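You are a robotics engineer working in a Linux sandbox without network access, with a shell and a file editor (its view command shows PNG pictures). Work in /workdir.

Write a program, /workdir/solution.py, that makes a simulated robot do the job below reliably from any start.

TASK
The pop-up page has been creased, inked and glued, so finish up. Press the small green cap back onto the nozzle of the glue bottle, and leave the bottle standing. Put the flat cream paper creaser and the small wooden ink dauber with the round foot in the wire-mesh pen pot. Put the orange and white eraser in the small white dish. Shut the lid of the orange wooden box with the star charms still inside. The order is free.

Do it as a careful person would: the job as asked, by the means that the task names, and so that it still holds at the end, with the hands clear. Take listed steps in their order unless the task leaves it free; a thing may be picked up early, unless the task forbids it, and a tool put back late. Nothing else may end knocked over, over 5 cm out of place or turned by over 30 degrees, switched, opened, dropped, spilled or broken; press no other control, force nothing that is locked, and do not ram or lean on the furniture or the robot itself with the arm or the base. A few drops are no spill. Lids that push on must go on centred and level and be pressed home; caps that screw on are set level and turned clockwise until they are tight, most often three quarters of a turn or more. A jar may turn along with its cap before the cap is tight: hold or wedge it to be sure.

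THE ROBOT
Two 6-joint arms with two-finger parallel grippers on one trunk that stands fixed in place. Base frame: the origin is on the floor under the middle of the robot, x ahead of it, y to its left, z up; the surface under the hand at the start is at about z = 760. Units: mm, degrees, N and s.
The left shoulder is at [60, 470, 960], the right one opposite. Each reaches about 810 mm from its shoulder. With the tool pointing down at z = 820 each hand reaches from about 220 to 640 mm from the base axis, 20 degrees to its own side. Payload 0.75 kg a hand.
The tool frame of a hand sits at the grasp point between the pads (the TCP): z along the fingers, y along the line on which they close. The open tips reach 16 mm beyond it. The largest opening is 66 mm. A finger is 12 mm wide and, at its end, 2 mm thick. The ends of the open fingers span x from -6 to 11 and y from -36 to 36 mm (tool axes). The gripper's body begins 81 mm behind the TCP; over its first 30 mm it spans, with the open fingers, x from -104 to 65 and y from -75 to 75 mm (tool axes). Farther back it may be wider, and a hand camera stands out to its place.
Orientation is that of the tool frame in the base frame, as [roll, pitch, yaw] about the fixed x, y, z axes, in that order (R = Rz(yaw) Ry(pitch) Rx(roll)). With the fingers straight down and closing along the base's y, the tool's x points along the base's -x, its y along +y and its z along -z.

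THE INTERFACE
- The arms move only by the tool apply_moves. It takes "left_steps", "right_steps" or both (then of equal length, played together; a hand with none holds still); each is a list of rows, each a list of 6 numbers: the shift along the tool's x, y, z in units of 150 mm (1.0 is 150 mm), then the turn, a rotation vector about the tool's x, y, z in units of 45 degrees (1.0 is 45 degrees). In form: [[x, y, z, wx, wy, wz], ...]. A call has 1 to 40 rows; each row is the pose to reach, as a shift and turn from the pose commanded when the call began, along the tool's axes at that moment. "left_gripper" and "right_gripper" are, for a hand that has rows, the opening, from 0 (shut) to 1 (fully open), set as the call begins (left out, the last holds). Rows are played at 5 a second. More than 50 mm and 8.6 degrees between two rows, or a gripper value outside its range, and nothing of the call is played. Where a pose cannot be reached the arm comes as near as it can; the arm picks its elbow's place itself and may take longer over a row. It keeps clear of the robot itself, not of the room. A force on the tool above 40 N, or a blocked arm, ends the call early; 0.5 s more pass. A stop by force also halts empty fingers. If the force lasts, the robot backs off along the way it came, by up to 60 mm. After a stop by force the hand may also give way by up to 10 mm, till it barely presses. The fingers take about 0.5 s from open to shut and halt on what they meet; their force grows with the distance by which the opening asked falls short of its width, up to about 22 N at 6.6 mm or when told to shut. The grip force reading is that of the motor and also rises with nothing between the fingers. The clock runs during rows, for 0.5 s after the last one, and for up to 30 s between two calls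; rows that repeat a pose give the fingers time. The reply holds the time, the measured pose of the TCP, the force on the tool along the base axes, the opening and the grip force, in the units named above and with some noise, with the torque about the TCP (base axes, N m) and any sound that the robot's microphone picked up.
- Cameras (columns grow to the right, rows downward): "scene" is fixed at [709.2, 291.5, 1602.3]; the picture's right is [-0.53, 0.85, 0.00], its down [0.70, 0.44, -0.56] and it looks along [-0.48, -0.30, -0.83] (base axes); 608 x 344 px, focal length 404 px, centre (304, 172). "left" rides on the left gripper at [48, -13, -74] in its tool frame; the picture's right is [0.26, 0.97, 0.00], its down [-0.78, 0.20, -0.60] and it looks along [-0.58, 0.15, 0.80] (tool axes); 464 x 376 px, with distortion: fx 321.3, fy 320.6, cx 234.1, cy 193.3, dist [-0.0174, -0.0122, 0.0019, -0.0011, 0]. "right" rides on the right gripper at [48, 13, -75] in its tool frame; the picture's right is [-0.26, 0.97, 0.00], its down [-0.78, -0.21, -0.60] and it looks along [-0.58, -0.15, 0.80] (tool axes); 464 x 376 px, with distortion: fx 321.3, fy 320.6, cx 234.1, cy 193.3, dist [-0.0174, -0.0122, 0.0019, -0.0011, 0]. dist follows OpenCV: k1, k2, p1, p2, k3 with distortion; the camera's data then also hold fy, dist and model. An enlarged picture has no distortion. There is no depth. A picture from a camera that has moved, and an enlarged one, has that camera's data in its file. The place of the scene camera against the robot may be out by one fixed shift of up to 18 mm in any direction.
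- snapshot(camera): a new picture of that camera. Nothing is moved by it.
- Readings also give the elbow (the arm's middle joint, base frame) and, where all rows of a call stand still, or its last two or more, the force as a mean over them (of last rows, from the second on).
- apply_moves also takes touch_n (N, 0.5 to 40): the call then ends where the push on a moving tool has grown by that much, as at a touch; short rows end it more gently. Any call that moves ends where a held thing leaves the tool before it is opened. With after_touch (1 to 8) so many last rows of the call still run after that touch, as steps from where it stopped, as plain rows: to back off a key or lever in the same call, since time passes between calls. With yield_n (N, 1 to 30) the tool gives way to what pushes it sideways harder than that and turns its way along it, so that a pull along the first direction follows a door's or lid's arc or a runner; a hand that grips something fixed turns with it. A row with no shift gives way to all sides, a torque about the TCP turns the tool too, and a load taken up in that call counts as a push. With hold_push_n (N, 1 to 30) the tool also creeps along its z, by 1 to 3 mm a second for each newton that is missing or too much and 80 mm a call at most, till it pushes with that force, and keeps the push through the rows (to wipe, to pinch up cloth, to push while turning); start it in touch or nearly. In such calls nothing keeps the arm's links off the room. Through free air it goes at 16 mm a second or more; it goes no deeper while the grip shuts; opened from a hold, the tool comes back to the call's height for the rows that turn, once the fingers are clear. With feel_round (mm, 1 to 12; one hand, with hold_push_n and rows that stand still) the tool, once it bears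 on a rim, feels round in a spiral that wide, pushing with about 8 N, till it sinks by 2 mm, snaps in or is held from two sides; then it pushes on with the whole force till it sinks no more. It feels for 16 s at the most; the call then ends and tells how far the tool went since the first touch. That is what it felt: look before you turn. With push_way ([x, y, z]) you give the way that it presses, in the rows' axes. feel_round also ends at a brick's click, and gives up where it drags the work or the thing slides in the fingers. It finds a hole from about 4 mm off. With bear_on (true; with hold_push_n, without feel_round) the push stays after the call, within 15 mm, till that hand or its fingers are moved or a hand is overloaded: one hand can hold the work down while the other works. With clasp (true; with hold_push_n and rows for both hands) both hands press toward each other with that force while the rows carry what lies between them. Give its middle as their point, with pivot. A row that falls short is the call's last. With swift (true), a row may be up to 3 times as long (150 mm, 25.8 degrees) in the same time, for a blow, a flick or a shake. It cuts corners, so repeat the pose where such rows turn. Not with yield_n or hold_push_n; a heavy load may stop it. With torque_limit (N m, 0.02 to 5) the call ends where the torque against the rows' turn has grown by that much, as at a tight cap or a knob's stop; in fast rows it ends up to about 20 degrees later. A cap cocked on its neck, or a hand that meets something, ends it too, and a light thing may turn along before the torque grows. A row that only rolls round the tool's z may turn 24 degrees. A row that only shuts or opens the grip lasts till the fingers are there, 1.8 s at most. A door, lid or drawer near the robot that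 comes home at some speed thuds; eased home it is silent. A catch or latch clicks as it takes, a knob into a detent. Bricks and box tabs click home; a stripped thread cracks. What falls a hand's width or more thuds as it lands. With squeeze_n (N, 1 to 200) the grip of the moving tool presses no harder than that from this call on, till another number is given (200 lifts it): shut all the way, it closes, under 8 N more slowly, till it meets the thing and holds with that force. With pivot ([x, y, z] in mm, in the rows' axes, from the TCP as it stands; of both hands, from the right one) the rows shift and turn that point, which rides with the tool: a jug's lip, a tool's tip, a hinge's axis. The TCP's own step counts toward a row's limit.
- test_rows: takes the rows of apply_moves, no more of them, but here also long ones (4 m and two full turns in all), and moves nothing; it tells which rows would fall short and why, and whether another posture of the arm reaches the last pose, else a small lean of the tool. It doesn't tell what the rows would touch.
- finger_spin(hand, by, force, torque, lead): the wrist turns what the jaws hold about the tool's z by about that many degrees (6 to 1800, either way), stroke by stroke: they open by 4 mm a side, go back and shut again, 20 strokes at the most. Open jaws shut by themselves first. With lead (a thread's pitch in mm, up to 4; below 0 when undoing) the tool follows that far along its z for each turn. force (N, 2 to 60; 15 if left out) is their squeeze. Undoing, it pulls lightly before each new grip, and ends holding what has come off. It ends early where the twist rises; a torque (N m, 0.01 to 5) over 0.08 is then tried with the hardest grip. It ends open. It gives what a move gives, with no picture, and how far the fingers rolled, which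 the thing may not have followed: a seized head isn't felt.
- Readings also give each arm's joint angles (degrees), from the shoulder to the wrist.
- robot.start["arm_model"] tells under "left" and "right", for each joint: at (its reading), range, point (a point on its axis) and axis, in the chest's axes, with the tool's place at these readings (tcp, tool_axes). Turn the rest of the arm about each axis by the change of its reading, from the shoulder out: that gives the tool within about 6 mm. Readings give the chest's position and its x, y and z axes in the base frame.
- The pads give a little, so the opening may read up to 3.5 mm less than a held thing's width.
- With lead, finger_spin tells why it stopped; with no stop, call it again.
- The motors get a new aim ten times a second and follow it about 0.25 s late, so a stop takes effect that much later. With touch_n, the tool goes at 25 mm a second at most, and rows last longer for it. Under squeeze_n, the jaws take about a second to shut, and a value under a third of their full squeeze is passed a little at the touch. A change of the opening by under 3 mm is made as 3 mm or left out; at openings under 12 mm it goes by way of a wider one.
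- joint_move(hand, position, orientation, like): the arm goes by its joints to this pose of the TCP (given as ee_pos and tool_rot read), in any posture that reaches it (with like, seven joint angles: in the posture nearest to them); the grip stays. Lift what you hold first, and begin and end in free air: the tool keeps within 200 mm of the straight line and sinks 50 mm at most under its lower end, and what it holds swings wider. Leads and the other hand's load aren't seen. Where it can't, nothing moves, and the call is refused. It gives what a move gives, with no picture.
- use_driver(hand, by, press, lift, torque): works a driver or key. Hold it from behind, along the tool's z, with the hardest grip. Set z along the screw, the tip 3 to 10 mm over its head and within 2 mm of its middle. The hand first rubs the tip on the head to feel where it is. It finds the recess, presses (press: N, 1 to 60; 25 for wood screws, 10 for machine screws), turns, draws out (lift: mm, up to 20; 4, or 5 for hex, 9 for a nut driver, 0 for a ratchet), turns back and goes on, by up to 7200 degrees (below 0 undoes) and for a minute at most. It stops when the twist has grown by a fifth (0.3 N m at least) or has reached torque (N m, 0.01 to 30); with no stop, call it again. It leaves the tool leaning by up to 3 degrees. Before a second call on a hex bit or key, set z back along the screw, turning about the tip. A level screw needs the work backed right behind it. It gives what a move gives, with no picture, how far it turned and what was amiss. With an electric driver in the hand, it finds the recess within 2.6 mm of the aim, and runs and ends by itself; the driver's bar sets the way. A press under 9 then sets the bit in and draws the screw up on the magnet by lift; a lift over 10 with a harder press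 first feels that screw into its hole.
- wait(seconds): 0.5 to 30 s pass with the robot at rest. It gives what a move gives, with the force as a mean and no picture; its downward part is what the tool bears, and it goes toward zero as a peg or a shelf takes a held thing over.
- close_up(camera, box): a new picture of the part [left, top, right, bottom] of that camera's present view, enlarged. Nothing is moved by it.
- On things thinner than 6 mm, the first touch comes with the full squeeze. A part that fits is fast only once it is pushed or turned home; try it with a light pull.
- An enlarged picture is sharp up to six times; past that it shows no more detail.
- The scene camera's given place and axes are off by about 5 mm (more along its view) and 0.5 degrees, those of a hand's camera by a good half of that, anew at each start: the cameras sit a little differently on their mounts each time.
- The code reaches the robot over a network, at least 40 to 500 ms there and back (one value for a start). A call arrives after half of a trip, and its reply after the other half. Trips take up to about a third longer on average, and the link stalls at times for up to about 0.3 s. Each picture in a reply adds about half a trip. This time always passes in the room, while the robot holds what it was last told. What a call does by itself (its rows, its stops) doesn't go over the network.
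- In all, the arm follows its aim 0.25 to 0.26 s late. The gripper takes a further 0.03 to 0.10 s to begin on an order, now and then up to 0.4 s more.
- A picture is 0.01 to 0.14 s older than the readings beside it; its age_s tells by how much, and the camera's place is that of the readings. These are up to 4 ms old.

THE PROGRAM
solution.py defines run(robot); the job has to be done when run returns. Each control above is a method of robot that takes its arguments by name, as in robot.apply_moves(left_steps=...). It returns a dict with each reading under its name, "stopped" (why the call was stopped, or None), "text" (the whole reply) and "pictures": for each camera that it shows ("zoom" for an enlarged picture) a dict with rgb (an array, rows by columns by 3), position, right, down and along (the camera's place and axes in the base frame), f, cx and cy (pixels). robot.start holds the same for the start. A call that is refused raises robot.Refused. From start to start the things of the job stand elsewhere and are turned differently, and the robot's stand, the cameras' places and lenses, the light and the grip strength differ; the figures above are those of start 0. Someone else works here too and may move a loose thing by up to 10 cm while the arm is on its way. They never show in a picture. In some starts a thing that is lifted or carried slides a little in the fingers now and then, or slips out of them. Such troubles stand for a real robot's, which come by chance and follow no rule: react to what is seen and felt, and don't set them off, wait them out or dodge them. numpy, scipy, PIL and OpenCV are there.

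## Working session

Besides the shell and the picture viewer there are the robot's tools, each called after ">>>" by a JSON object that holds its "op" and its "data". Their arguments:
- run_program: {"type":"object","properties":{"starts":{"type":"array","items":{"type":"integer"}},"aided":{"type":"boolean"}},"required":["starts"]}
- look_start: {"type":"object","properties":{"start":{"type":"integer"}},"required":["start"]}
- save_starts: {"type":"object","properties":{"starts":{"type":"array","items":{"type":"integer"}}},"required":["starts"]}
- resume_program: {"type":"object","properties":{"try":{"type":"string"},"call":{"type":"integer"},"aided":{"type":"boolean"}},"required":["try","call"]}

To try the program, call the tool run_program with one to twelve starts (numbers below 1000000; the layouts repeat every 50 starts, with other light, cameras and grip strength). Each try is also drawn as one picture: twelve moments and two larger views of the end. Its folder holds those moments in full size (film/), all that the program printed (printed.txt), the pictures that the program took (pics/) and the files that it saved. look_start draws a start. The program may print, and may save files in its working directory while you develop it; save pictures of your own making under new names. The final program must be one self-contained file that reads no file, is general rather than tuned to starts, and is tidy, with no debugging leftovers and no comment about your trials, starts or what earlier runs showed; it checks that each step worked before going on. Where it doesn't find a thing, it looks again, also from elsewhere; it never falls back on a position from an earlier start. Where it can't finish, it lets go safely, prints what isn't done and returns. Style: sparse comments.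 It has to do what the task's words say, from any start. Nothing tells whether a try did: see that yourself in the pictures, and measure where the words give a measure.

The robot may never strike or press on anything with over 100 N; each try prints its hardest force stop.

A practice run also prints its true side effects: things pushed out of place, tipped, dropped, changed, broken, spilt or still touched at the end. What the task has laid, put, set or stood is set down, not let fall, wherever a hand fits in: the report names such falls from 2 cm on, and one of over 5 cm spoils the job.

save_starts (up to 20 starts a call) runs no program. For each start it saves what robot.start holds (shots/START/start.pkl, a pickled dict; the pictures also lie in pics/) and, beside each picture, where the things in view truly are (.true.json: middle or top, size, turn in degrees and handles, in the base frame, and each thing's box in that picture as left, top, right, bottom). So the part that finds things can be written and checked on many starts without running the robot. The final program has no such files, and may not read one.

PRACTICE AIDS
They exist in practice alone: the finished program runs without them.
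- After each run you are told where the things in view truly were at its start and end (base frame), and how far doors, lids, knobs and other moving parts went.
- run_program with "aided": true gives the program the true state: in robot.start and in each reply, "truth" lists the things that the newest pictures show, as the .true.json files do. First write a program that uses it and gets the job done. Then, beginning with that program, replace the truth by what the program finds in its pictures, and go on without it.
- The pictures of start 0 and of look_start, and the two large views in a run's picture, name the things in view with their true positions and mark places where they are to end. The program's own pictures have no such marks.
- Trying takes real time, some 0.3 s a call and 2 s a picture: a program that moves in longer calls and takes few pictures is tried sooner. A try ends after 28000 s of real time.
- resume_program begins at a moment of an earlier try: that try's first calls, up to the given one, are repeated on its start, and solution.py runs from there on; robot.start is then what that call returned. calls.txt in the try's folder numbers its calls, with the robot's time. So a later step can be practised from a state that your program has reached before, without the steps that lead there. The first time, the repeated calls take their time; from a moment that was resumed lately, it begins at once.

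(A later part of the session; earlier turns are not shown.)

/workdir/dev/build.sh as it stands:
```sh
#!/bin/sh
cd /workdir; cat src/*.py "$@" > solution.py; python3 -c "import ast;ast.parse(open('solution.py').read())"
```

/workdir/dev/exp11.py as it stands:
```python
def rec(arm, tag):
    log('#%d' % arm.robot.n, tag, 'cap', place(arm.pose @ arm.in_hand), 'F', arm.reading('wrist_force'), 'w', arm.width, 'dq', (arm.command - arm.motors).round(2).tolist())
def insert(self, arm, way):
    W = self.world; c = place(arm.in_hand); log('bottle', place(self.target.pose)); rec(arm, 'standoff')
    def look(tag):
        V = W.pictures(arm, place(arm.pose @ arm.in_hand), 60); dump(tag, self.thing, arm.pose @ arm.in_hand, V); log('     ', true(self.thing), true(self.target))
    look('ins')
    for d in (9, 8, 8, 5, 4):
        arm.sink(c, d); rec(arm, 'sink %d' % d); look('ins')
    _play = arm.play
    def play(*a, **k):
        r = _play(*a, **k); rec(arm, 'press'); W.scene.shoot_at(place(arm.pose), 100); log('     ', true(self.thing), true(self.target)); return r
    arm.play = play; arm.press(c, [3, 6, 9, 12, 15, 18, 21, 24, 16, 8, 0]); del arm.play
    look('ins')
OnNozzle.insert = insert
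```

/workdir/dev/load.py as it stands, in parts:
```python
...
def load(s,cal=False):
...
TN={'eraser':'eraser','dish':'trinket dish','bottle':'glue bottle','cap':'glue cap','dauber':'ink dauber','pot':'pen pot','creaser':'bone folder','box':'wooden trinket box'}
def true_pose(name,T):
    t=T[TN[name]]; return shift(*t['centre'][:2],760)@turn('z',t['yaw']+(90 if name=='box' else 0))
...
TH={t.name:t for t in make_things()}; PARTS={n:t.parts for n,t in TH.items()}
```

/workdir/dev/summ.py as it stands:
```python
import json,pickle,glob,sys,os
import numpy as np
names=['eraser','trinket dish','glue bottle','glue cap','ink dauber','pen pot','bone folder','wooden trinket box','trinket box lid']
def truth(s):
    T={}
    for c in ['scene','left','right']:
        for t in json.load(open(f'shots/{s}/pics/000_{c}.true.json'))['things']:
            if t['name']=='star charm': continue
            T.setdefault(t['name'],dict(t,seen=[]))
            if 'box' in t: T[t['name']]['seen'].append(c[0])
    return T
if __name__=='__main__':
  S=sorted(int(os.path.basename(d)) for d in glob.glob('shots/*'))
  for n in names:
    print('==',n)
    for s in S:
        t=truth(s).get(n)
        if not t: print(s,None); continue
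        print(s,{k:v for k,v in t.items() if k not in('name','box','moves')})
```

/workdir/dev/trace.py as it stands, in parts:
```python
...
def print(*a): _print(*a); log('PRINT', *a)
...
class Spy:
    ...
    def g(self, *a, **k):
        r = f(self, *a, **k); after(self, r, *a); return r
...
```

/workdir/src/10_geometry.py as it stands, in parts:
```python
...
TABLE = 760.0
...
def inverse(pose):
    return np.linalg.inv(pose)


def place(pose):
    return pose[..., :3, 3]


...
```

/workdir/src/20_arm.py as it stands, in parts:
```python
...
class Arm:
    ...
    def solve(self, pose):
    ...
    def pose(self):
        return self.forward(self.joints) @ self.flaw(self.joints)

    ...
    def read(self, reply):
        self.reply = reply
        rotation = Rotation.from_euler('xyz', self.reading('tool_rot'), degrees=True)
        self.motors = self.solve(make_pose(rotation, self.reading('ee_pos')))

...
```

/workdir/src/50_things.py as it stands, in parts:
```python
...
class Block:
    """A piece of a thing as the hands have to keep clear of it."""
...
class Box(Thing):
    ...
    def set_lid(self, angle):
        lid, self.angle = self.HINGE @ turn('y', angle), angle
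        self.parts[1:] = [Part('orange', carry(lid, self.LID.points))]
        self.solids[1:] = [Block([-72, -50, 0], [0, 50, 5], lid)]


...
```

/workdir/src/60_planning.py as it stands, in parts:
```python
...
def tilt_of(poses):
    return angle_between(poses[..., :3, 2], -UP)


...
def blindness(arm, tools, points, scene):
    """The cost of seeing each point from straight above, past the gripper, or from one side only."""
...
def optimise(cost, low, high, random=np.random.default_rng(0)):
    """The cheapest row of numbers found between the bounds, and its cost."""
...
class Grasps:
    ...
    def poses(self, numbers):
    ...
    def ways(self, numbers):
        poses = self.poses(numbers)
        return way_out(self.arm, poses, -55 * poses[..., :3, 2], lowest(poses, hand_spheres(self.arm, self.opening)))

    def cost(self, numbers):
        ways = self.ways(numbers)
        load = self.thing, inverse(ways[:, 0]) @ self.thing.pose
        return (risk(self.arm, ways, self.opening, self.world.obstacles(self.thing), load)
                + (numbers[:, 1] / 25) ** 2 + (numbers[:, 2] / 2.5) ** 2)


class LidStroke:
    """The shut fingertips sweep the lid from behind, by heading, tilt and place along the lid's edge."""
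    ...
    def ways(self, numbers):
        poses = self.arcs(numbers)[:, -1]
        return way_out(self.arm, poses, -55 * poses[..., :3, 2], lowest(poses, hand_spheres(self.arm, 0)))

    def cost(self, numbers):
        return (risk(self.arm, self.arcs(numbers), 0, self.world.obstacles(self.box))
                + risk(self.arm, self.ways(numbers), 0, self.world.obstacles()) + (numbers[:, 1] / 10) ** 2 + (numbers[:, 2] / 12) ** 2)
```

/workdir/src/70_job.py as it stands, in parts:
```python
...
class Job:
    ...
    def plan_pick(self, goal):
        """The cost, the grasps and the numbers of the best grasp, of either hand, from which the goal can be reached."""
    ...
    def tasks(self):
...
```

```bash
cd /workdir && cat > dev/plan1.py <<'EOF'
exec(open('/workdir/dev/load.py').read())
for s in map(int,sys.argv[1:]):
    T=truth(s); S=pickle.load(open('/workdir/shots/%d/start.pkl'%s,'rb')); job=Job(types.SimpleNamespace(start=S,Refused=ValueError)); W=job.world; TH=job.things
    try:
        for n in TN: TH[n].pose=true_pose(n,T)
    except KeyError as e: print(s,'missing',e); continue
    bx=TH['box'].pose[0,3]; W.bare=np.array([bx-190,bx+65]); W.room.solids+=[Block([W.bare[1]+50,-700,600],[900,700,TABLE+15]),Block([W.bare[1]+110,-700,600],[900,700,TABLE+65])]
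    o=[]; t0=time.time()
    st=LidStroke(job.arms[1],TH['box'],W); u,c=optimise(st.cost,st.LOW,st.HIGH); o.append('lid c%.0f %s'%(c,u.round()))
    TH['box'].set_lid(0)
    for name,task in list(job.tasks().items())[1:]:
        goal=task[1]; th=goal.thing; c,g,u=job.plan_pick(goal); h=inverse(g.poses(u[None])[0])@th.pose
        v,c2=optimise(lambda n:goal.cost(g.arm,n,h),goal.LOW,goal.HIGH); way=goal.ways(g.arm,v[None],h)[0]; th.pose=goal.poses(v[None])[0][0]
        o.append('%s %s c%.0f t%.0f/%.0f e%.0f/%.0f b%.0f %s'%(th.name[:3],g.arm.side[0],c,u[1],tilt_of(way[0]),g.arm.solve(g.poses(u[None])[0])[2],g.arm.solve(way[0])[2],blindness(g.arm,way[4:5],place(way[4:5]@h),W.scene)[0],('a%.1f '%u[3] if th.name=='creaser' else '')+' '.join('%.0f'%x for x in v[1:2]))) 
    print(s,' | '.join(o),'%.0fs'%(time.time()-t0),flush=True)
EOF
export OMP_NUM_THREADS=1 OPENBLAS_NUM_THREADS=1; python3 dev/plan1.py $(seq 0 14) > /tmp/a.txt 2>&1 & python3 dev/plan1.py $(seq 15 29) > /tmp/b.txt 2>&1; wait; cat /tmp/a.txt /tmp/b.txt
```

```text
0 lid c0 [-69.   0.   0.] | era l c4 t6/6 e87/87 b0 0 | cap r c3 t35/35 e74/75 b0  | dau l c5 t7/6 e51/59 b4 1 | cre l c10 t3/81 e53/115 b0 a0.8 6 19s
1 lid c0 [-51.  -0.   0.] | era r c4 t5/6 e49/49 b0 0 | cap l c3 t33/33 e7/46 b0  | dau l c6 t7/7 e57/68 b4 -0 | cre l c9 t7/79 e61/109 b0 a0.8 4 19s
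2 lid c0 [-169.   -6.   -2.] | era r c4 t5/6 e47/48 b0 -0 | cap r c6 t41/41 e74/74 b0  | dau l c6 t10/10 e22/49 b3 1 | cre l c6 t22/62 e0/93 b2 a0.8 5 16s
3 lid c0 [-10.   0.  -0.] | era r c4 t5/5 e66/66 b0 -0 | cap r c7 t8/8 e59/57 b1  | dau l c5 t7/7 e44/55 b4 -1 | cre l c9 t25/62 e50/91 b2 a0.8 3 19s
4 lid c0 [ 6.  0. -0.] | era r c4 t3/3 e52/52 b0 -0 | cap r c0 t11/11 e60/61 b0  | dau l c5 t3/3 e77/74 b5 -0 | cre l c8 t-34/51 e51/91 b0 a0.8 5 19s
5 lid c0 [86.  0.  0.] | era r c5 t13/13 e67/66 b0 -1 | cap r c0 t12/12 e61/62 b0  | dau l c6 t7/7 e62/69 b4 0 | cre l c7 t-36/49 e85/105 b0 a0.9 5 20s
6 lid c0 [180.  -1.  -0.] | era r c4 t8/8 e46/47 b0 1 | cap r c2 t17/17 e60/59 b0  | dau l c8 t17/18 e23/47 b2 -1 | cre l c4 t-31/50 e0/83 b0 a0.9 9 16s
7 lid c0 [180.  -1.  -0.] | era r c4 t4/5 e68/68 b0 0 | cap r c4 t37/37 e61/71 b0  | dau l c7 t20/19 e43/48 b1 1 | cre l c5 t-17/63 e41/91 b0 a0.9 9 18s
8 lid c0 [178.   0.  -0.] | era r c4 t8/8 e100/100 b0 -0 | cap r c2 t26/26 e64/55 b0  | dau l c8 t23/23 e20/49 b1 -0 | cre l c5 t-15/62 e25/86 b0 a0.8 12 18s
9 lid c0 [120.   0.  -0.] | era r c5 t21/20 e98/98 b0 -1 | cap r c0 t12/12 e62/63 b0  | dau l c7 t-6/5 e42/49 b8 1 | cre l c6 t-33/50 e73/95 b0 a0.7 7 19s
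10 lid c0 [19.  0. -0.] | era r c4 t3/3 e59/59 b0 -0 | cap r c3 t32/32 e41/49 b0  | dau l c6 t9/9 e65/62 b4 0 | cre l c11 t-37/48 e61/69 b0 a0.1 -5 19s
11 lid c0 [-129.   -1.   -0.] | era r c4 t4/4 e48/48 b0 -0 | cap r c1 t19/19 e67/63 b0  | dau l c7 t16/16 e45/51 b2 -0 | cre l c5 t-31/50 e61/84 b0 a1.0 9 17s
12 missing 'glue cap'
13 lid c0 [108.   0.   0.] | era r c4 t11/12 e46/47 b0 -1 | cap r c6 t44/44 e76/73 b0  | dau l c5 t4/4 e55/49 b5 0 | cre l c8 t-34/51 e53/57 b0 a0.7 5 19s
14 lid c0 [-99.  -0.  -0.] | era r c4 t3/3 e69/69 b0 -0 | cap r c0 t11/11 e74/62 b0  | dau l c7 t16/15 e38/51 b2 1 | cre l c5 t-32/51 e24/88 b0 a1.0 7 18s
15 lid c0 [-75.   0.  -0.] | era r c4 t4/5 e46/47 b0 -1 | cap r c1 t19/19 e66/65 b0  | dau l c5 t4/4 e66/66 b5 0 | cre l c9 t21/64 e44/109 b1 a0.8 5 19s
16 lid c0 [36.  0. -0.] | era r c4 t3/4 e92/92 b0 -0 | cap r c2 t12/12 e64/65 b0  | dau l c10 t26/26 e0/45 b0 1 | cre l c7 t-3/74 e0/86 b0 a0.8 13 16s
17 lid c0 [132.   0.   0.] | era r c4 t3/4 e53/54 b0 -0 | cap r c1 t11/11 e51/49 b0  | dau l c5 t4/4 e75/75 b5 0 | cre l c8 t-35/51 e26/114 b0 a0.8 4 19s
18 missing 'glue cap'
19 lid c0 [-82.   0.  -0.] | era r c4 t8/9 e45/46 b0 -1 | cap r c9 t45/45 e63/60 b0  | dau l c5 t4/5 e59/55 b5 -0 | cre l c16 t-8/78 e56/73 b0 a0.1 -4 17s
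20 lid c0 [180.  -1.  -0.] | era r c4 t5/5 e49/49 b0 -0 | cap r c2 t27/27 e48/53 b0  | dau l c6 t11/12 e29/51 b3 -1 | cre l c6 t25/61 e50/102 b2 a0.7 4 17s
21 lid c0 [136.  -0.   0.] | era r c4 t3/4 e71/71 b0 -0 | cap r c0 t12/12 e69/72 b0  | dau l c5 t2/3 e70/71 b5 1 | cre l c14 t32/58 e19/94 b3 a0.0 0 19s
22 lid c0 [160.   0.   0.] | era r c4 t13/12 e52/51 b0 1 | cap r c15 t4/5 e50/49 b1  | dau l c5 t6/6 e37/49 b5 1 | cre l c7 t26/59 e0/93 b2 a0.7 5 18s
23 lid c0 [111.   0.   0.] | era r c5 t-2/0 e46/47 b4 2 | cap r c1 t8/8 e59/59 b0  | dau l c5 t4/4 e49/50 b5 -0 | cre l c9 t-15/71 e62/86 b0 a0.8 5 18s
24 lid c0 [158.  -0.   0.] | era r c4 t4/4 e56/57 b0 -0 | cap l c2 t29/29 e45/44 b0  | dau l c5 t7/8 e71/73 b4 -1 | cre l c7 t30/56 e39/59 b3 a0.7 4 19s
25 lid c0 [-90.   0.   0.] | era r c4 t3/3 e86/87 b0 -0 | cap r c1 t15/15 e54/54 b0  | dau l c5 t6/5 e72/71 b5 -0 | cre l c9 t-7/78 e74/115 b0 a0.7 5 19s
26 lid c0 [165.   0.  -0.] | era r c4 t8/9 e46/47 b0 -1 | cap r c1 t8/8 e56/56 b0  | dau l c5 t7/7 e51/50 b4 0 | cre l c6 t-32/53 e0/87 b0 a1.0 5 16s
27 lid c0 [17.  0.  0.] | era r c4 t4/4 e81/82 b1 1 | cap r c11 t42/42 e86/80 b0  | dau l c9 t16/18 e0/47 b2 1 | cre l c5 t-29/52 e0/84 b0 a0.7 9 17s
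28 lid c0 [173.  -0.   0.] | era r c4 t4/5 e63/64 b0 0 | cap r c0 t12/12 e84/84 b0  | dau l c6 t1/2 e53/50 b5 1 | cre l c8 t30/60 e0/91 b2 a0.7 -0 18s
29 lid c0 [-52.   0.  -0.] | era r c4 t10/11 e46/47 b0 0 | cap r c1 t19/19 e75/48 b0  | dau l c5 t4/4 e67/60 b5 0 | cre l c8 t29/62 e0/102 b1 a0.8 -1 18s
```

>>> {"op": "run_program", "data": {"starts": [0,4], "aided": true}}

```text
start 0: the program crashed; ended at 6 s after 4 calls; force stops 0; side effects: none; picture: runs/018_start0/film.png
truly, at the start (base frame, mm): eraser middle [265.0, -47.0, 766.0], turned 70.0 degrees; trinket dish middle [322.0, 101.0, 773.0], turned -77.0 degrees; glue bottle middle [470.0, -72.0, 845.0], turned -3.0 degrees; ink dauber middle [463.0, 288.0, 795.0], turned -168.0 degrees; pen pot middle [448.0, 100.0, 809.0], turned -99.0 degrees; trinket box lid middle [480.0, -180.0, 821.0], turned to 110.0 degrees (shut 0.0, open 110.0); bone folder middle [303.0, 305.0, 763.0], turned 150.0 degrees; star charm middle [422.0, -152.0, 765.0], turned -81.0 degrees; wooden trinket box middle [430.0, -180.0, 774.0], turned -90.0 degrees; star charm middle [439.0, -181.0, 765.0], turned -61.0 degrees; star charm middle [423.0, -210.0, 765.0], turned -41.0 degrees; glue cap middle [450.0, 20.0, 771.0], turned -90.0 degrees; kelp sticker middle [543.0, -104.0, 774.0], its own corners [[529.0, -75.0, 774.0], [529.0, -132.0, 774.0], [557.0, -132.0, 774.0], [557.0, -75.0, 774.0]], 100% lying open; sailing boat chipboard shape middle [548.0, 83.0, 775.0], turned -90.0 degrees; fair winds sticker middle [576.0, -104.0, 774.0], its own corners [[564.0, -75.0, 774.0], [564.0, -132.0, 774.0], [588.0, -132.0, 774.0], [588.0, -75.0, 774.0]], 100% lying open; seahorse chipboard shape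 middle [560.0, 149.0, 775.0], turned -90.0 degrees
truly, at the end (base frame, mm): eraser middle [265.0, -47.0, 766.0], turned 70.0 degrees; trinket dish middle [322.0, 101.0, 773.0], turned -77.0 degrees; glue bottle middle [470.0, -72.0, 845.0], turned -3.0 degrees; ink dauber middle [463.0, 288.0, 795.0], turned -168.0 degrees; pen pot middle [448.0, 100.0, 809.0], turned -99.0 degrees; trinket box lid middle [480.0, -180.0, 821.0], turned to 110.0 degrees (shut 0.0, open 110.0); bone folder middle [303.0, 305.0, 763.0], turned 150.0 degrees; star charm middle [422.0, -152.0, 765.0], turned -81.0 degrees; wooden trinket box middle [430.0, -180.0, 774.0], turned -90.0 degrees; star charm middle [439.0, -181.0, 765.0], turned -61.0 degrees; star charm middle [423.0, -210.0, 765.0], turned -41.0 degrees; glue cap middle [450.0, 20.0, 771.0], turned -90.0 degrees; kelp sticker middle [543.0, -104.0, 774.0], its own corners [[529.0, -75.0, 774.0], [529.0, -132.0, 774.0], [557.0, -132.0, 774.0], [557.0, -75.0, 774.0]], 100% lying open; fair winds sticker middle [576.0, -104.0, 774.0], its own corners [[564.0, -75.0, 774.0], [564.0, -132.0, 774.0], [588.0, -132.0, 774.0], [588.0, -75.0, 774.0]], 100% lying open; starfish sticker middle [571.0, -42.0, 774.0], its own corners [[551.0, -16.0, 774.0], [551.0, -68.0, 774.0], [601.0, -68.0, 774.0], [601.0, -16.0, 774.0]], 100% lying open; kelp chipboard shape middle [550.0, 40.0, 775.0], turned -90.0 degrees
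truly, parts that move: trinket box lid turns from 0 (shut) to 110 (open) degrees: 110 at the start, 110 to 110 on the way, 110 at the end
87, in attempt
    step(*arguments)
    ~~~~^^^^^^^^^^^^
  File "solution.py", line 1294, in look_around
    views = self.world.calibrate()
  File "solution.py", line 1484, in g
    r = f(self, *a, **k); after(self, r, *a); return r
  File "solution.py", line 1152, in calibrate
    arm.grip(46)
    ~~~~~~~~^^^^
  File "solution.py", line 1484, in g
    r = f(self, *a, **k); after(self, r, *a); return r
                          ~~~~~^^^^^^^^^^^^^
  File "solution.py", line 1493, in <lambda>
    wrap(Hand, 'grip', lambda arm, r, *a: say(arm, 'grip %.0f' % a[0]))
                                          ~~~^^^^^^^^^^^^^^^^^^^^^^^^^
  File "solution.py", line 1480, in say
    log('#%d' % arm.robot.n, tag, 't%.0f' % r['time_s'], arm.side, 'tip', carry(arm.pose, FINGERTIPS[None])[0], 'F', arm.reading('wrist_force'), 'w', arm.width)
    ~~~^^^^^^^^^^^^^^^^^^^^^^^^^^^^^^^^^^^^^^^^^^^^^^^^^^^^^^^^^^^^^^^^^^^^^^^^^^^^^^^^^^^^^^^^^^^^^^^^^^^^^^^^^^^^^^^^^^^^^^^^^^^^^^^^^^^^^^^^^^^^^^^^^^^^^^^^^
  File "solution.py", line 1455, in log
    def log(*a): print(*a, file=_log, flush=True)
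                 ~~~~~^^^^^^^^^^^^^^^^^^^^^^^^^^^
TypeError: print() got an unexpected keyword argument 'file'

During handling of the above exception, another exception occurred:

Traceback (most recent call last):
  File "solution.py", line 1525, in run
    except Exception: log(traceback.format_exc()); raise
                      ~~~^^^^^^^^^^^^^^^^^^^^^^^^
  File "solution.py", line 1455, in log
    def log(*a): print(*a, file=_log, flush=True)
                 ~~~~~^^^^^^^^^^^^^^^^^^^^^^^^^^^
TypeError: print() got an unexpected keyword argument 'file'

During handling of the above exception, another exception occurred:

Traceback (most recent call last):
  File "solution.py", line 1526, in run
    finally: log('END t%.0f' % SPY[0].last['time_s'], 'calls', SPY[0].n, 'real %.0f' % (time.time() - t0), 'cpu %.0f' % time.process_time())
             ~~~^^^^^^^^^^^^^^^^^^^^^^^^^^^^^^^^^^^^^^^^^^^^^^^^^^^^^^^^^^^^^^^^^^^^^^^^^^^^^^^^^^^^^^^^^^^^^^^^^^^^^^^^^^^^^^^^^^^^^^^^^^^^
  File "solution.py", line 1455, in log
    def log(*a): print(*a, file=_log, flush=True)
                 ~~~~~^^^^^^^^^^^^^^^^^^^^^^^^^^^
TypeError: print() got an unexpected keyword argument 'file'

start 4: the program crashed; ended at 7 s after 4 calls; force stops 0; side effects: none; picture: runs/018_start4/film.png
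truly, at the start (base frame, mm): eraser middle [295.0, -124.0, 766.0], turned -173.0 degrees; trinket dish middle [323.0, 27.0, 773.0], turned -175.0 degrees; glue bottle middle [462.0, -125.0, 845.0], turned -30.0 degrees; ink dauber middle [413.0, 314.0, 795.0], turned -38.0 degrees; pen pot middle [434.0, 185.0, 809.0], turned 111.0 degrees; trinket box lid middle [480.0, -230.0, 821.0], turned to 110.0 degrees (shut 0.0, open 110.0); bone folder middle [306.0, 245.0, 763.0], turned -88.0 degrees; wooden trinket box middle [430.0, -230.0, 774.0], turned -90.0 degrees; star charm middle [422.0, -202.0, 765.0], turned -81.0 degrees; star charm middle [439.0, -231.0, 765.0], turned -61.0 degrees; star charm middle [423.0, -260.0, 765.0], turned -41.0 degrees; kelp sticker middle [543.0, -154.0, 774.0], its own corners [[529.0, -125.0, 774.0], [529.0, -182.0, 774.0], [557.0, -182.0, 774.0], [557.0, -125.0, 774.0]], 100% lying open; glue cap middle [450.0, -30.0, 771.0], turned -90.0 degrees; fair winds sticker middle [576.0, -154.0, 774.0], its own corners [[564.0, -125.0, 774.0], [564.0, -182.0, 774.0], [588.0, -182.0, 774.0], [588.0, -125.0, 774.0]], 100% lying open; sailing boat chipboard shape middle [548.0, 33.0, 775.0], turned -90.0 degrees; starfish sticker middle [571.0, -92.0, 774.0], its own corners [[551.0, -66.0, 774.0], [551.0, -118.0, 774.0], [601.0, -118.0, 774.0], [601.0, -66.0, 774.0]], 100% lying open
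truly, at the end (base frame, mm): eraser middle [295.0, -124.0, 766.0], turned -173.0 degrees; trinket dish middle [323.0, 27.0, 773.0], turned -175.0 degrees; glue bottle middle [462.0, -125.0, 845.0], turned -30.0 degrees; ink dauber middle [413.0, 314.0, 795.0], turned -38.0 degrees; pen pot middle [434.0, 185.0, 809.0], turned 111.0 degrees; trinket box lid middle [480.0, -230.0, 821.0], turned to 110.0 degrees (shut 0.0, open 110.0); bone folder middle [306.0, 245.0, 763.0], turned -88.0 degrees; wooden trinket box middle [430.0, -230.0, 774.0], turned -90.0 degrees; star charm middle [422.0, -202.0, 765.0], turned -81.0 degrees; star charm middle [439.0, -231.0, 765.0], turned -61.0 degrees; star charm middle [423.0, -260.0, 765.0], turned -41.0 degrees; kelp sticker middle [543.0, -154.0, 774.0], its own corners [[529.0, -125.0, 774.0], [529.0, -182.0, 774.0], [557.0, -182.0, 774.0], [557.0, -125.0, 774.0]], 100% lying open; glue cap middle [450.0, -30.0, 771.0], turned -90.0 degrees; fair winds sticker middle [576.0, -154.0, 774.0], its own corners [[564.0, -125.0, 774.0], [564.0, -182.0, 774.0], [588.0, -182.0, 774.0], [588.0, -125.0, 774.0]], 100% lying open; starfish sticker middle [571.0, -92.0, 774.0], its own corners [[551.0, -66.0, 774.0], [551.0, -118.0, 774.0], [601.0, -118.0, 774.0], [601.0, -66.0, 774.0]], 100% lying open; herring sticker middle [620.0, -155.0, 774.0], its own corners [[596.0, -127.0, 774.0], [596.0, -183.0, 774.0], [644.0, -183.0, 774.0], [644.0, -127.0, 774.0]], 100% lying open
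truly, parts that move: trinket box lid turns from 0 (shut) to 110 (open) degrees: 110 at the start, 110 to 110 on the way, 110 at the end
87, in attempt
    step(*arguments)
    ~~~~^^^^^^^^^^^^
  File "solution.py", line 1294, in look_around
    views = self.world.calibrate()
  File "solution.py", line 1484, in g
    r = f(self, *a, **k); after(self, r, *a); return r
  File "solution.py", line 1152, in calibrate
    arm.grip(46)
    ~~~~~~~~^^^^
  File "solution.py", line 1484, in g
    r = f(self, *a, **k); after(self, r, *a); return r
                          ~~~~~^^^^^^^^^^^^^
  File "solution.py", line 1493, in <lambda>
    wrap(Hand, 'grip', lambda arm, r, *a: say(arm, 'grip %.0f' % a[0]))
                                          ~~~^^^^^^^^^^^^^^^^^^^^^^^^^
  File "solution.py", line 1480, in say
    log('#%d' % arm.robot.n, tag, 't%.0f' % r['time_s'], arm.side, 'tip', carry(arm.pose, FINGERTIPS[None])[0], 'F', arm.reading('wrist_force'), 'w', arm.width)
    ~~~^^^^^^^^^^^^^^^^^^^^^^^^^^^^^^^^^^^^^^^^^^^^^^^^^^^^^^^^^^^^^^^^^^^^^^^^^^^^^^^^^^^^^^^^^^^^^^^^^^^^^^^^^^^^^^^^^^^^^^^^^^^^^^^^^^^^^^^^^^^^^^^^^^^^^^^^^
  File "solution.py", line 1455, in log
    def log(*a): print(*a, file=_log, flush=True)
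                 ~~~~~^^^^^^^^^^^^^^^^^^^^^^^^^^^
TypeError: print() got an unexpected keyword argument 'file'

During handling of the above exception, another exception occurred:

Traceback (most recent call last):
  File "solution.py", line 1525, in run
    except Exception: log(traceback.format_exc()); raise
                      ~~~^^^^^^^^^^^^^^^^^^^^^^^^
  File "solution.py", line 1455, in log
    def log(*a): print(*a, file=_log, flush=True)
                 ~~~~~^^^^^^^^^^^^^^^^^^^^^^^^^^^
TypeError: print() got an unexpected keyword argument 'file'

During handling of the above exception, another exception occurred:

Traceback (most recent call last):
  File "solution.py", line 1526, in run
    finally: log('END t%.0f' % SPY[0].last['time_s'], 'calls', SPY[0].n, 'real %.0f' % (time.time() - t0), 'cpu %.0f' % time.process_time())
             ~~~^^^^^^^^^^^^^^^^^^^^^^^^^^^^^^^^^^^^^^^^^^^^^^^^^^^^^^^^^^^^^^^^^^^^^^^^^^^^^^^^^^^^^^^^^^^^^^^^^^^^^^^^^^^^^^^^^^^^^^^^^^^^
  File "solution.py", line 1455, in log
    def log(*a): print(*a, file=_log, flush=True)
                 ~~~~~^^^^^^^^^^^^^^^^^^^^^^^^^^^
TypeError: print() got an unexpected keyword argument 'file'
```

```bash
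cd /workdir && sed -i 's/^def log(\*a): print(/def log(*a): _print(/' dev/trace.py && dev/build.sh dev/trace.py dev/exp11.py
```

```text
(no output)
```

>>> {"op": "run_program", "data": {"starts": [0,4], "aided": true}}

```text
start 0: the program ran to its end; ended at 514 s after 316 calls; force stops 1, the hardest at 40 N; side effects: none; picture: runs/019_start0/film.png
truly, at the start (base frame, mm): eraser middle [265.0, -47.0, 766.0], turned 70.0 degrees; trinket dish middle [322.0, 101.0, 773.0], turned -77.0 degrees; glue bottle middle [470.0, -72.0, 845.0], turned -3.0 degrees; ink dauber middle [463.0, 288.0, 795.0], turned -168.0 degrees; pen pot middle [448.0, 100.0, 809.0], turned -99.0 degrees; trinket box lid middle [480.0, -180.0, 821.0], turned to 110.0 degrees (shut 0.0, open 110.0); bone folder middle [303.0, 305.0, 763.0], turned 150.0 degrees; star charm middle [422.0, -152.0, 765.0], turned -81.0 degrees; wooden trinket box middle [430.0, -180.0, 774.0], turned -90.0 degrees; star charm middle [439.0, -181.0, 765.0], turned -61.0 degrees; star charm middle [423.0, -210.0, 765.0], turned -41.0 degrees; glue cap middle [450.0, 20.0, 771.0], turned -90.0 degrees; kelp sticker middle [543.0, -104.0, 774.0], its own corners [[529.0, -75.0, 774.0], [529.0, -132.0, 774.0], [557.0, -132.0, 774.0], [557.0, -75.0, 774.0]], 100% lying open; sailing boat chipboard shape middle [548.0, 83.0, 775.0], turned -90.0 degrees; fair winds sticker middle [576.0, -104.0, 774.0], its own corners [[564.0, -75.0, 774.0], [564.0, -132.0, 774.0], [588.0, -132.0, 774.0], [588.0, -75.0, 774.0]], 100% lying open; seahorse chipboard shape middle [560.0, 149.0, 775.0], turned -90.0 degrees
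truly, at the end (base frame, mm): eraser middle [324.0, 101.0, 772.0], turned 177.0 degrees; trinket dish middle [322.0, 101.0, 773.0], turned -77.0 degrees; glue bottle middle [470.0, -72.0, 845.0], turned -4.0 degrees; ink dauber middle [462.0, 111.0, 799.0], turned 70.0 degrees; pen pot middle [448.0, 100.0, 809.0], turned -99.0 degrees; trinket box lid middle [429.0, -180.0, 791.0], turned to -0.0 degrees (shut 0.0, open 110.0); bone folder middle [455.0, 95.0, 828.0], turned 11.0 degrees
truly, parts that move: trinket box lid turns from 0 (shut) to 110 (open) degrees: 110 at the start, -0 to 110 on the way, -0 at the end; journal cover turns from 0 (shut) to 190 (open) degrees: -0 at the start, -0 to -0 on the way, -0 at the end; first journal insert turns from 0 (shut) to 180 (open) degrees: -0 at the start, -0 to -0 on the way, -0 at the end; second journal insert turns from 0 (shut) to 175 (open) degrees: -0 at the start, -0 to -0 on the way, -0 at the end; stapler arm turns from 0 (shut) to 7 (open) degrees: -0 at the start, -0 to -0 on the way, -0 at the end; third journal insert turns from 0 (shut) to 160 (open) degrees: -0 at the start, -0 to -0 on the way, -0 at the end
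All done.

start 4: the program ran to its end; ended at 602 s after 335 calls; force stops 0; side effects: none; picture: runs/019_start4/film.png
truly, at the start (base frame, mm): eraser middle [295.0, -124.0, 766.0], turned -173.0 degrees; trinket dish middle [323.0, 27.0, 773.0], turned -175.0 degrees; glue bottle middle [462.0, -125.0, 845.0], turned -30.0 degrees; ink dauber middle [413.0, 314.0, 795.0], turned -38.0 degrees; pen pot middle [434.0, 185.0, 809.0], turned 111.0 degrees; trinket box lid middle [480.0, -230.0, 821.0], turned to 110.0 degrees (shut 0.0, open 110.0); bone folder middle [306.0, 245.0, 763.0], turned -88.0 degrees; wooden trinket box middle [430.0, -230.0, 774.0], turned -90.0 degrees; star charm middle [422.0, -202.0, 765.0], turned -81.0 degrees; star charm middle [439.0, -231.0, 765.0], turned -61.0 degrees; star charm middle [423.0, -260.0, 765.0], turned -41.0 degrees; kelp sticker middle [543.0, -154.0, 774.0], its own corners [[529.0, -125.0, 774.0], [529.0, -182.0, 774.0], [557.0, -182.0, 774.0], [557.0, -125.0, 774.0]], 100% lying open; glue cap middle [450.0, -30.0, 771.0], turned -90.0 degrees; fair winds sticker middle [576.0, -154.0, 774.0], its own corners [[564.0, -125.0, 774.0], [564.0, -182.0, 774.0], [588.0, -182.0, 774.0], [588.0, -125.0, 774.0]], 100% lying open; sailing boat chipboard shape middle [548.0, 33.0, 775.0], turned -90.0 degrees; starfish sticker middle [571.0, -92.0, 774.0], its own corners [[551.0, -66.0, 774.0], [551.0, -118.0, 774.0], [601.0, -118.0, 774.0], [601.0, -66.0, 774.0]], 100% lying open
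truly, at the end (base frame, mm): eraser middle [323.0, 27.0, 771.0], turned 31.0 degrees; trinket dish middle [323.0, 27.0, 773.0], turned -175.0 degrees; glue bottle middle [462.0, -126.0, 845.0], turned -30.0 degrees; ink dauber middle [432.0, 193.0, 799.0], turned -154.0 degrees; pen pot middle [434.0, 185.0, 809.0], turned 111.0 degrees; trinket box lid middle [429.0, -230.0, 791.0], turned to -0.0 degrees (shut 0.0, open 110.0); bone folder middle [435.0, 172.0, 828.0], turned -141.0 degrees; wooden trinket box middle [430.0, -230.0, 774.0], turned -90.0 degrees; glue cap middle [462.0, -126.0, 922.0], turned -142.0 degrees
truly, parts that move: trinket box lid turns from 0 (shut) to 110 (open) degrees: 110 at the start, -0 to 110 on the way, -0 at the end; journal cover turns from 0 (shut) to 190 (open) degrees: -0 at the start, -0 to -0 on the way, -0 at the end; first journal insert turns from 0 (shut) to 180 (open) degrees: -0 at the start, -0 to -0 on the way, -0 at the end; second journal insert turns from 0 (shut) to 175 (open) degrees: -0 at the start, -0 to -0 on the way, -0 at the end; third journal insert turns from 0 (shut) to 160 (open) degrees: -0 at the start, -0 to -0 on the way, -0 at the end; stapler arm turns from 0 (shut) to 7 (open) degrees: -0 at the start, -0 to -0 on the way, -0 at the end
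All done.
```

```bash
cd /workdir; cut -c1-200 runs/019_start0/trace.txt
```

```text
#4 grip 46 t6 left tip [293.8 379.6 995.8] F [12.5 -5.3  5.1] w 46.1
#7 grip 46 t11 right tip [ 293.5 -379.5  995.2] F [7.9 4.2 1.7] w 46.1
#16 grip 66 t19 left tip [ 234.9  470.9 1064.7] F [4.5 1.9 1.4] w 65.9
#48 grip 66 t84 right tip [ 233.2 -470.6 1064.7] F [ 1.8 -1.9 -1.2] w 65.9
calibrated; bare [240 496] call 79 links 30 [-18.9   3.9  -2.6  -0.4  -0.   -0.3   0.3   0.   -0.   -1.7  -2.2   2.    1.2  -1.7   0.   -0.1   0.1  -0.    1.8   0.1   0.   -6.   -1.3   1.   -1.1   1.8
identify cap True [457.5  16.4 770.1] y0 t0 0.31  true [450.0, 20.0, 771.0] y-90.0 t0 @76
identify bottle True [477.2 -76.5 845. ] y0 t0 0.38  true [470.0, -72.0, 845.0] y-3.0 t0 @79
identify dauber True [470.6 284.8 792. ] y0 t0 0.42  true [463.0, 288.0, 795.0] y-168.0 t0 @79
identify pot True [455.2  96.3 809. ] y0 t0 0.56  true [448.0, 100.0, 809.0] y-99.0 t0 @79
identify dish True [329.1  97.5 772.5] y0 t0 0.73  true [322.0, 101.0, 773.0] y-77.0 t0 @79
identify eraser True [271.7 -50.  766. ] y70 t0 0.51  true [265.0, -47.0, 766.0] y70.0 t0 @79
identify creaser True [308.5 303.2 763.9] y150 t0 0.79  true [303.0, 305.0, 763.0] y150.0 t0 @79
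lid 110
identify box True [ 451.  -184.7  806.9] y0 t0 0.50 110 true [430.0, -180.0, 774.0] y-90.0 t0 @78
#80 grip 0 t180 right tip [ 241.7 -485.6 1070.3] F [ 3.4  0.5 -0.6] w 0.0
   include 28 [ 0.1 -0.1  0.1]
   track box True [0.4 0.2 0. ] fit 0.48/0.50 call 84 [ 451.3 -184.5  806.9] y0 t0 true [430.0, -180.0, 774.0] y-90.0 t0 @84
   include 11 [ 0.2 -0.3  0.2]
   track box True [-0.   0.1  0. ] fit 0.43/0.50 call 88 [ 451.3 -184.3  806.9] y0 t0 true [430.0, -180.0, 774.0] y-90.0 t0 @88
   approach [142.7   0.   -0. ] cost 0.0 q [  32.  -35.   52.    0.   74. -110.] tilt 0
#96 grip 66 t208 right tip [ 416.3 -186.   956.2] F [ 6.6  5.  -2. ] w 65.9
lid 0
plan eraser InDish 4.1 left [23.   5.5  0.   0.9]
#99 grip 42 t215 left tip [ 243.1  465.3 1069.3] F [ 0.3  1.9 -3.9] w 42.1
   include 52 [-0.1  0.2  0.2]
   track eraser True [0.1 0.  0. ] fit 0.55/0.51 call 104 [271.8 -50.  766. ] y69 t0 true [265.0, -47.0, 766.0] y70.0 t0 @104
   include 35 [-0.5 -0.3 -0. ]
   track eraser True [0.  0.1 0. ] fit 0.40/0.51 call 108 [271.8 -49.9 766. ] y69 t0 true [265.0, -47.0, 766.0] y70.0 t0 @108
   approach [23.   5.5  0.   0.9] cost 0.0 q [-66. -27.  51.  -4.  63.  46.] tilt 5
#124 grip 0 t251 left tip [272.8 -49.4 764.6] F [ 0.8 -0.7 -1.7] w 20.9
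#125 picked t255 left tip [271.2 -37.5 952.8] F [ -2.4   4.2 -10.6] w 20.9
   include 43 [-0.   0.   0.1]
   track dish True [0. 0. 0.] fit 0.68/0.73 call 129 [329.1  97.5 772.5] y0 t0 true [322.0, 101.0, 773.0] y-77.0 t0 @129
   include 0 [0. 0. 0.]
   track dish True [0.  0.8 0. ] fit 0.43/0.73 call 133 [329.1  98.3 772.5] y0 t0 true [322.0, 101.0, 773.0] y-77.0 t0 @133
   slid [ 3.8  0.   2.8 -0.  -0.4  0. ] fit 0.21>0.26 call 135 [324.6  97.8 814.7] y176 t0 true [322.0, 101.0, 811.0] y177.0 t0 @135
   approach [176.1   0.4] cost 4.2 q [-56. -45.  84.   7.  47. -57.] tilt 6
#147 grip 33 t283 left tip [330.6  98.  767.4] F [ 1.9 -5.5  6. ] w 33.1
#148 put t286 left tip [330.5  98.7 807.4] F [ -0.3   1.  -10.5] w 33.1
   at [327.6  98.7 774.8] y176 t0
   area orange 736
reached eraser True true [324.0, 101.0, 772.0] y177.0 t4 @151 | true [322.0, 101.0, 773.0] y-77.0 t0 @151
plan cap OnNozzle 3.5 right [20.5 35.  -0.1  0.8]
#152 grip 31 t294 right tip [ 233.1 -470.2 1066.5] F [ 2.  -0.7  0.8] w 31.0
   include 0 [0. 0. 0.]
   track cap True [-0.4 -0.4  0. ] fit 0.54/0.31 call 157 [457.1  16.  770.1] y0 t0 true [450.0, 20.0, 771.0] y-90.0 t0 @157
   include 12 [ 0.2 -0.5 -0.2]
   track cap True [0.2 0.2 0. ] fit 0.65/0.31 call 161 [457.3  16.2 770.1] y0 t0 true [450.0, 20.0, 771.0] y-90.0 t0 @161
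   approach [20.5 35.  -0.1  0.8] cost 2.1 q [ 57. -28.  59. -36.  35.  62.] tilt 35
#169 grip 0 t320 right tip [459.6  16.8 770.8] F [ 9.3 16.1 -2.2] w 10.4
#171 picked t325 right tip [428.5   3.  962.3] F [-0.4  1.9 -8.3] w 10.4
   include 17 [-0.1  0.1 -0.1]
   track bottle True [-0.6 -0.4  0. ] fit 0.42/0.38 call 175 [476.6 -77.  845. ] y0 t0 true [470.0, -72.0, 845.0] y-3.0 t0 @175
   include 16 [-0. -0.  0.]
   track bottle True [0. 0. 0.] fit 0.42/0.38 call 179 [476.6 -77.  845. ] y0 t0 true [470.0, -72.0, 845.0] y-3.0 t0 @179
   slid [ 0.8  0.3  1.  -0.2  0.6  0. ] fit 0.35>0.49 call 181 [476.9 -76.8 951.3] y-42 t1 true [470.0, -72.0, 951.0] y-132.0 t0 @181
   approach [-42.3] cost 1.4 q [ 55. -39.  49. -36.  74.  85.] tilt 36
bottle [476.6 -77.  760. ]
#188 standoff cap [476.1 -76.  942.6] F [ 6.6  9.  -3.1] w 10.4 dq [-0.11, -2.9, -0.29, -0.34, -0.16, -0.0]
      true [469.0, -71.0, 953.0] y-132.0 t1 @190 true [470.0, -72.0, 845.0] y-3.0 t0 @190
#191 sink 9 cap [476.5 -75.4 930. ] F [-6.7 -9.1  2. ] w 10.4 dq [-0.12, -0.41, -0.24, -0.29, 0.12, -0.1]
      true [470.0, -71.0, 939.0] y-132.0 t1 @193 true [470.0, -72.0, 845.0] y-3.0 t0 @193
#194 sink 8 cap [476.3 -76.8 919.1] F [-3.5 -3.4  2.4] w 10.4 dq [-0.1, -0.31, -0.24, -0.21, -0.0, -0.09]
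      true [470.0, -72.0, 928.0] y-132.0 t2 @196 true [470.0, -72.0, 845.0] y-3.0 t0 @196
#197 sink 8 cap [476.8 -76.9 913.7] F [-6.8 -7.7  5.9] w 10.4 dq [-0.07, 0.21, -0.14, -0.2, 0.09, -0.03]
      true [470.0, -72.0, 923.0] y-132.0 t2 @199 true [470.0, -72.0, 845.0] y-3.0 t0 @199
#200 sink 5 cap [477.8 -77.6 913.8] F [-11.2 -13.9   5.3] w 10.4 dq [-0.12, 0.4, -0.12, 0.35, 0.02, -0.08]
      true [471.0, -73.0, 924.0] y-132.0 t3 @202 true [470.0, -73.0, 845.0] y-3.0 t0 @202
#203 sink 4 cap [477.9 -77.3 913.8] F [-10.  -11.7   5.3] w 10.4 dq [-0.13, 0.33, 0.02, 0.35, -0.04, -0.06]
      true [471.0, -73.0, 924.0] y-132.0 t3 @205 true [470.0, -73.0, 845.0] y-3.0 t0 @205
#206 press cap [477.1 -76.7 913.1] F [-0.8 -1.9 13.5] w 10.4 dq [-0.06, 0.69, 0.34, 1.8, -0.01, 0.0]
      true [470.0, -72.0, 923.0] y-132.0 t3 @207 true [470.0, -72.0, 845.0] y-3.0 t0 @207
#208 press cap [474.5 -75.  912.5] F [11.1 12.3 22.5] w 10.8 dq [0.11, 1.37, 0.63, 2.06, 0.1, 0.01]
      true [468.0, -71.0, 922.0] y-133.0 t1 @209 true [469.0, -71.0, 845.0] y-3.0 t1 @209
#210 press cap [472.7 -74.4 911.2] F [ 7.7  8.5 25.1] w 10.8 dq [0.22, 1.89, 1.06, 2.15, -0.05, 0.0]
      true [466.0, -70.0, 923.0] y-133.0 t2 @211 true [468.0, -71.0, 845.0] y-4.0 t1 @211
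#212 press cap [469.9 -75.4 903.4] F [ 6.8  6.8 24.5] w 12.2 dq [0.3, 2.55, 0.22, 2.12, 0.57, -0.01]
      true [465.0, -71.0, 923.0] y-134.0 t2 @213 true [467.0, -72.0, 845.0] y-4.0 t2 @213
#214 press cap [470.3 -72.9 898.7] F [ 5.9  5.7 30.7] w 12.2 dq [0.28, 3.15, 1.24, 2.01, -0.08, 0.14]
      true [466.0, -70.0, 922.0] y-134.0 t2 @215 true [468.0, -71.0, 845.0] y-4.0 t2 @215
   call 216 apply_moves stopped in row 2 (right hand): the force on the tool passed its limit at 40 N (the readings are from after the stop); the commanded pose is now the measured one ["right joints 
#216 press cap [472.3 -73.6 898.7] F [-1.9 -4.6  2.4] w 12.2 dq [0.0, 0.0, 0.0, 0.0, 0.0, 0.0]
      true [467.0, -69.0, 922.0] y-134.0 t2 @217 true [468.0, -71.0, 845.0] y-4.0 t1 @217
      true [467.0, -69.0, 923.0] y-134.0 t2 @219 true [468.0, -71.0, 845.0] y-4.0 t1 @219
#220 grip 24 t364 right tip [473.6 -73.7 908.6] F [5.9 7.8 1.6] w 24.5
#221 put t366 right tip [478.4 -76.8 965.3] F [ 0.6  0.2 -8.6] w 24.5
   at [472.7 -73.5 908.9] y-43 t3
reached cap True true [470.0, -72.0, 922.0] y-134.0 t0 @224 | true [470.0, -72.0, 845.0] y-4.0 t0 @224
plan dauber StandingInPot 5.2 left [126.1   7.9  -0.3   0.9]
#225 grip 43 t372 left tip [ 231.8  470.1 1065.4] F [1.7 2.1 2.1] w 42.8
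   include 43 [ 0.  -0.1 -0.3]
   track dauber True [-0.1 -0.2  0. ] fit 0.33/0.42 call 230 [470.6 284.6 792. ] y0 t0 true [463.0, 288.0, 795.0] y-168.0 t0 @230
   include 50 [ 0.  -0.  -0.1]
   track dauber True [-0.1  0.3  0. ] fit 0.24/0.42 call 234 [470.4 285.  792. ] y0 t0 true [463.0, 288.0, 795.0] y-168.0 t0 @234
   approach [126.1   7.9  -0.3   0.9] cost 0.1 q [ -26.  -46.   76.    4.   67. -153.] tilt 8
#250 grip 0 t408 left tip [471.7 284.6 819.2] F [ 9.8 -5.3 -0.8] w 21.2
#252 picked t413 left tip [ 473.6  278.8 1010.6] F [-21.5  10.7  -9.5] w 21.2
   include 18 [-0.  -0.   0.1]
   track pot True [0.  0.2 0. ] fit 0.48/0.56 call 256 [455.2  96.5 809. ] y0 t0 true [448.0, 100.0, 809.0] y-99.0 t0 @256
   include 13 [ 0.  -0.  -0.1]
   track pot True [-0.1  0.   0. ] fit 0.42/0.56 call 260 [455.1  96.5 809. ] y0 t0 true [448.0, 100.0, 809.0] y-99.0 t0 @260
   slid [-0.  0. -0. -0.  0. -0.] fit 0.21>0.21 call 262 [458.2  96.7 907.2] y-130 t1 true [450.0, 101.0, 908.0] y63.0 t1 @262
   approach [-129.9    0.2    3.6    0.2    2.9] cost 3.9 q [-45. -37.  57.   6.  65. -43.] tilt 7
#269 grip 26 t439 left tip [457.2  97.6 823.5] F [ 4.  -3.3  0.5] w 25.9
#270 put t442 left tip [455.3  96.8 935.5] F [-2.2  2.1 -9.3] w 25.9
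   at [458.3  97.8 796.4] y-130 t1
reached dauber True true [450.0, 102.0, 799.0] y63.0 t0 @273 | true [448.0, 100.0, 809.0] y-99.0 t0 @273
plan creaser LeaningInPot 8.8 left [63.8  5.5 -0.   0.8]
#274 grip 40 t449 left tip [ 444.9  107.5 1014.6] F [ 5.9 -5.8 -3.5] w 40.0
   include 43 [ 0.  -0.1  0.1]
   track creaser True [ 0.3 -0.1  0. ] fit 0.71/0.79 call 278 [308.8 303.1 763.9] y150 t0 true [303.0, 305.0, 763.0] y150.0 t0 @278
   include 59 [ 0.1  0.2 -0.3]
   track creaser True [ 0.2 -0.2  0. ] fit 0.67/0.79 call 282 [309.  302.9 763.9] y150 t0 true [303.0, 305.0, 763.0] y150.0 t0 @282
   approach [63.8  5.5 -0.   0.8] cost 0.1 q [-35. -69. 133.   1.  20.  -6.] tilt 6
#289 grip 0 t469 left tip [273.5 323.7 761.5] F [-3.7  1.6  4.3] w 19.1
#290 picked t473 left tip [265.  326.9 954.7] F [  0.7   0.8 -10.9] w 19.1
   include 0 [0. 0. 0.]
   track pot True [ 0.2 -0.2  0. ] fit 0.49/0.56 call 294 [455.2  96.3 809. ] y0 t0 true [448.0, 100.0, 809.0] y-99.0 t0 @294
   include 0 [0. 0. 0.]
   track pot True [0.1 0.  0. ] fit 0.46/0.56 call 298 [455.3  96.3 809. ] y0 t0 true [448.0, 100.0, 809.0] y-99.0 t0 @298
   slid [-2.5  0.   0.9  0.   0.8 -0. ] fit 0.11>0.17 call 300 [443.3  91.2 954.4] y25 t85 true [437.0, 96.0, 953.0] y22.0 t85 @300
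   approach [ 28.9   4.  -21.7 -12.    0.6] cost 8.0 q [-68. -25.  61.  79.  90.  54.] tilt 81
#311 grip 31 t501 left tip [441.5  89.  881.8] F [-4.  10.6  5.3] w 31.0
#312 put t505 left tip [ 448.7   93.8 1001.9] F [-0.7  2.6 -8.7] w 31.0
   at [436.3  87.5 839.1] y21 t86
reached creaser True true [455.0, 95.0, 828.0] y11.0 t65 @315 | true [448.0, 100.0, 809.0] y-99.0 t0 @315
PRINT All done.
END t514 calls 316 real 562 cpu 88
```

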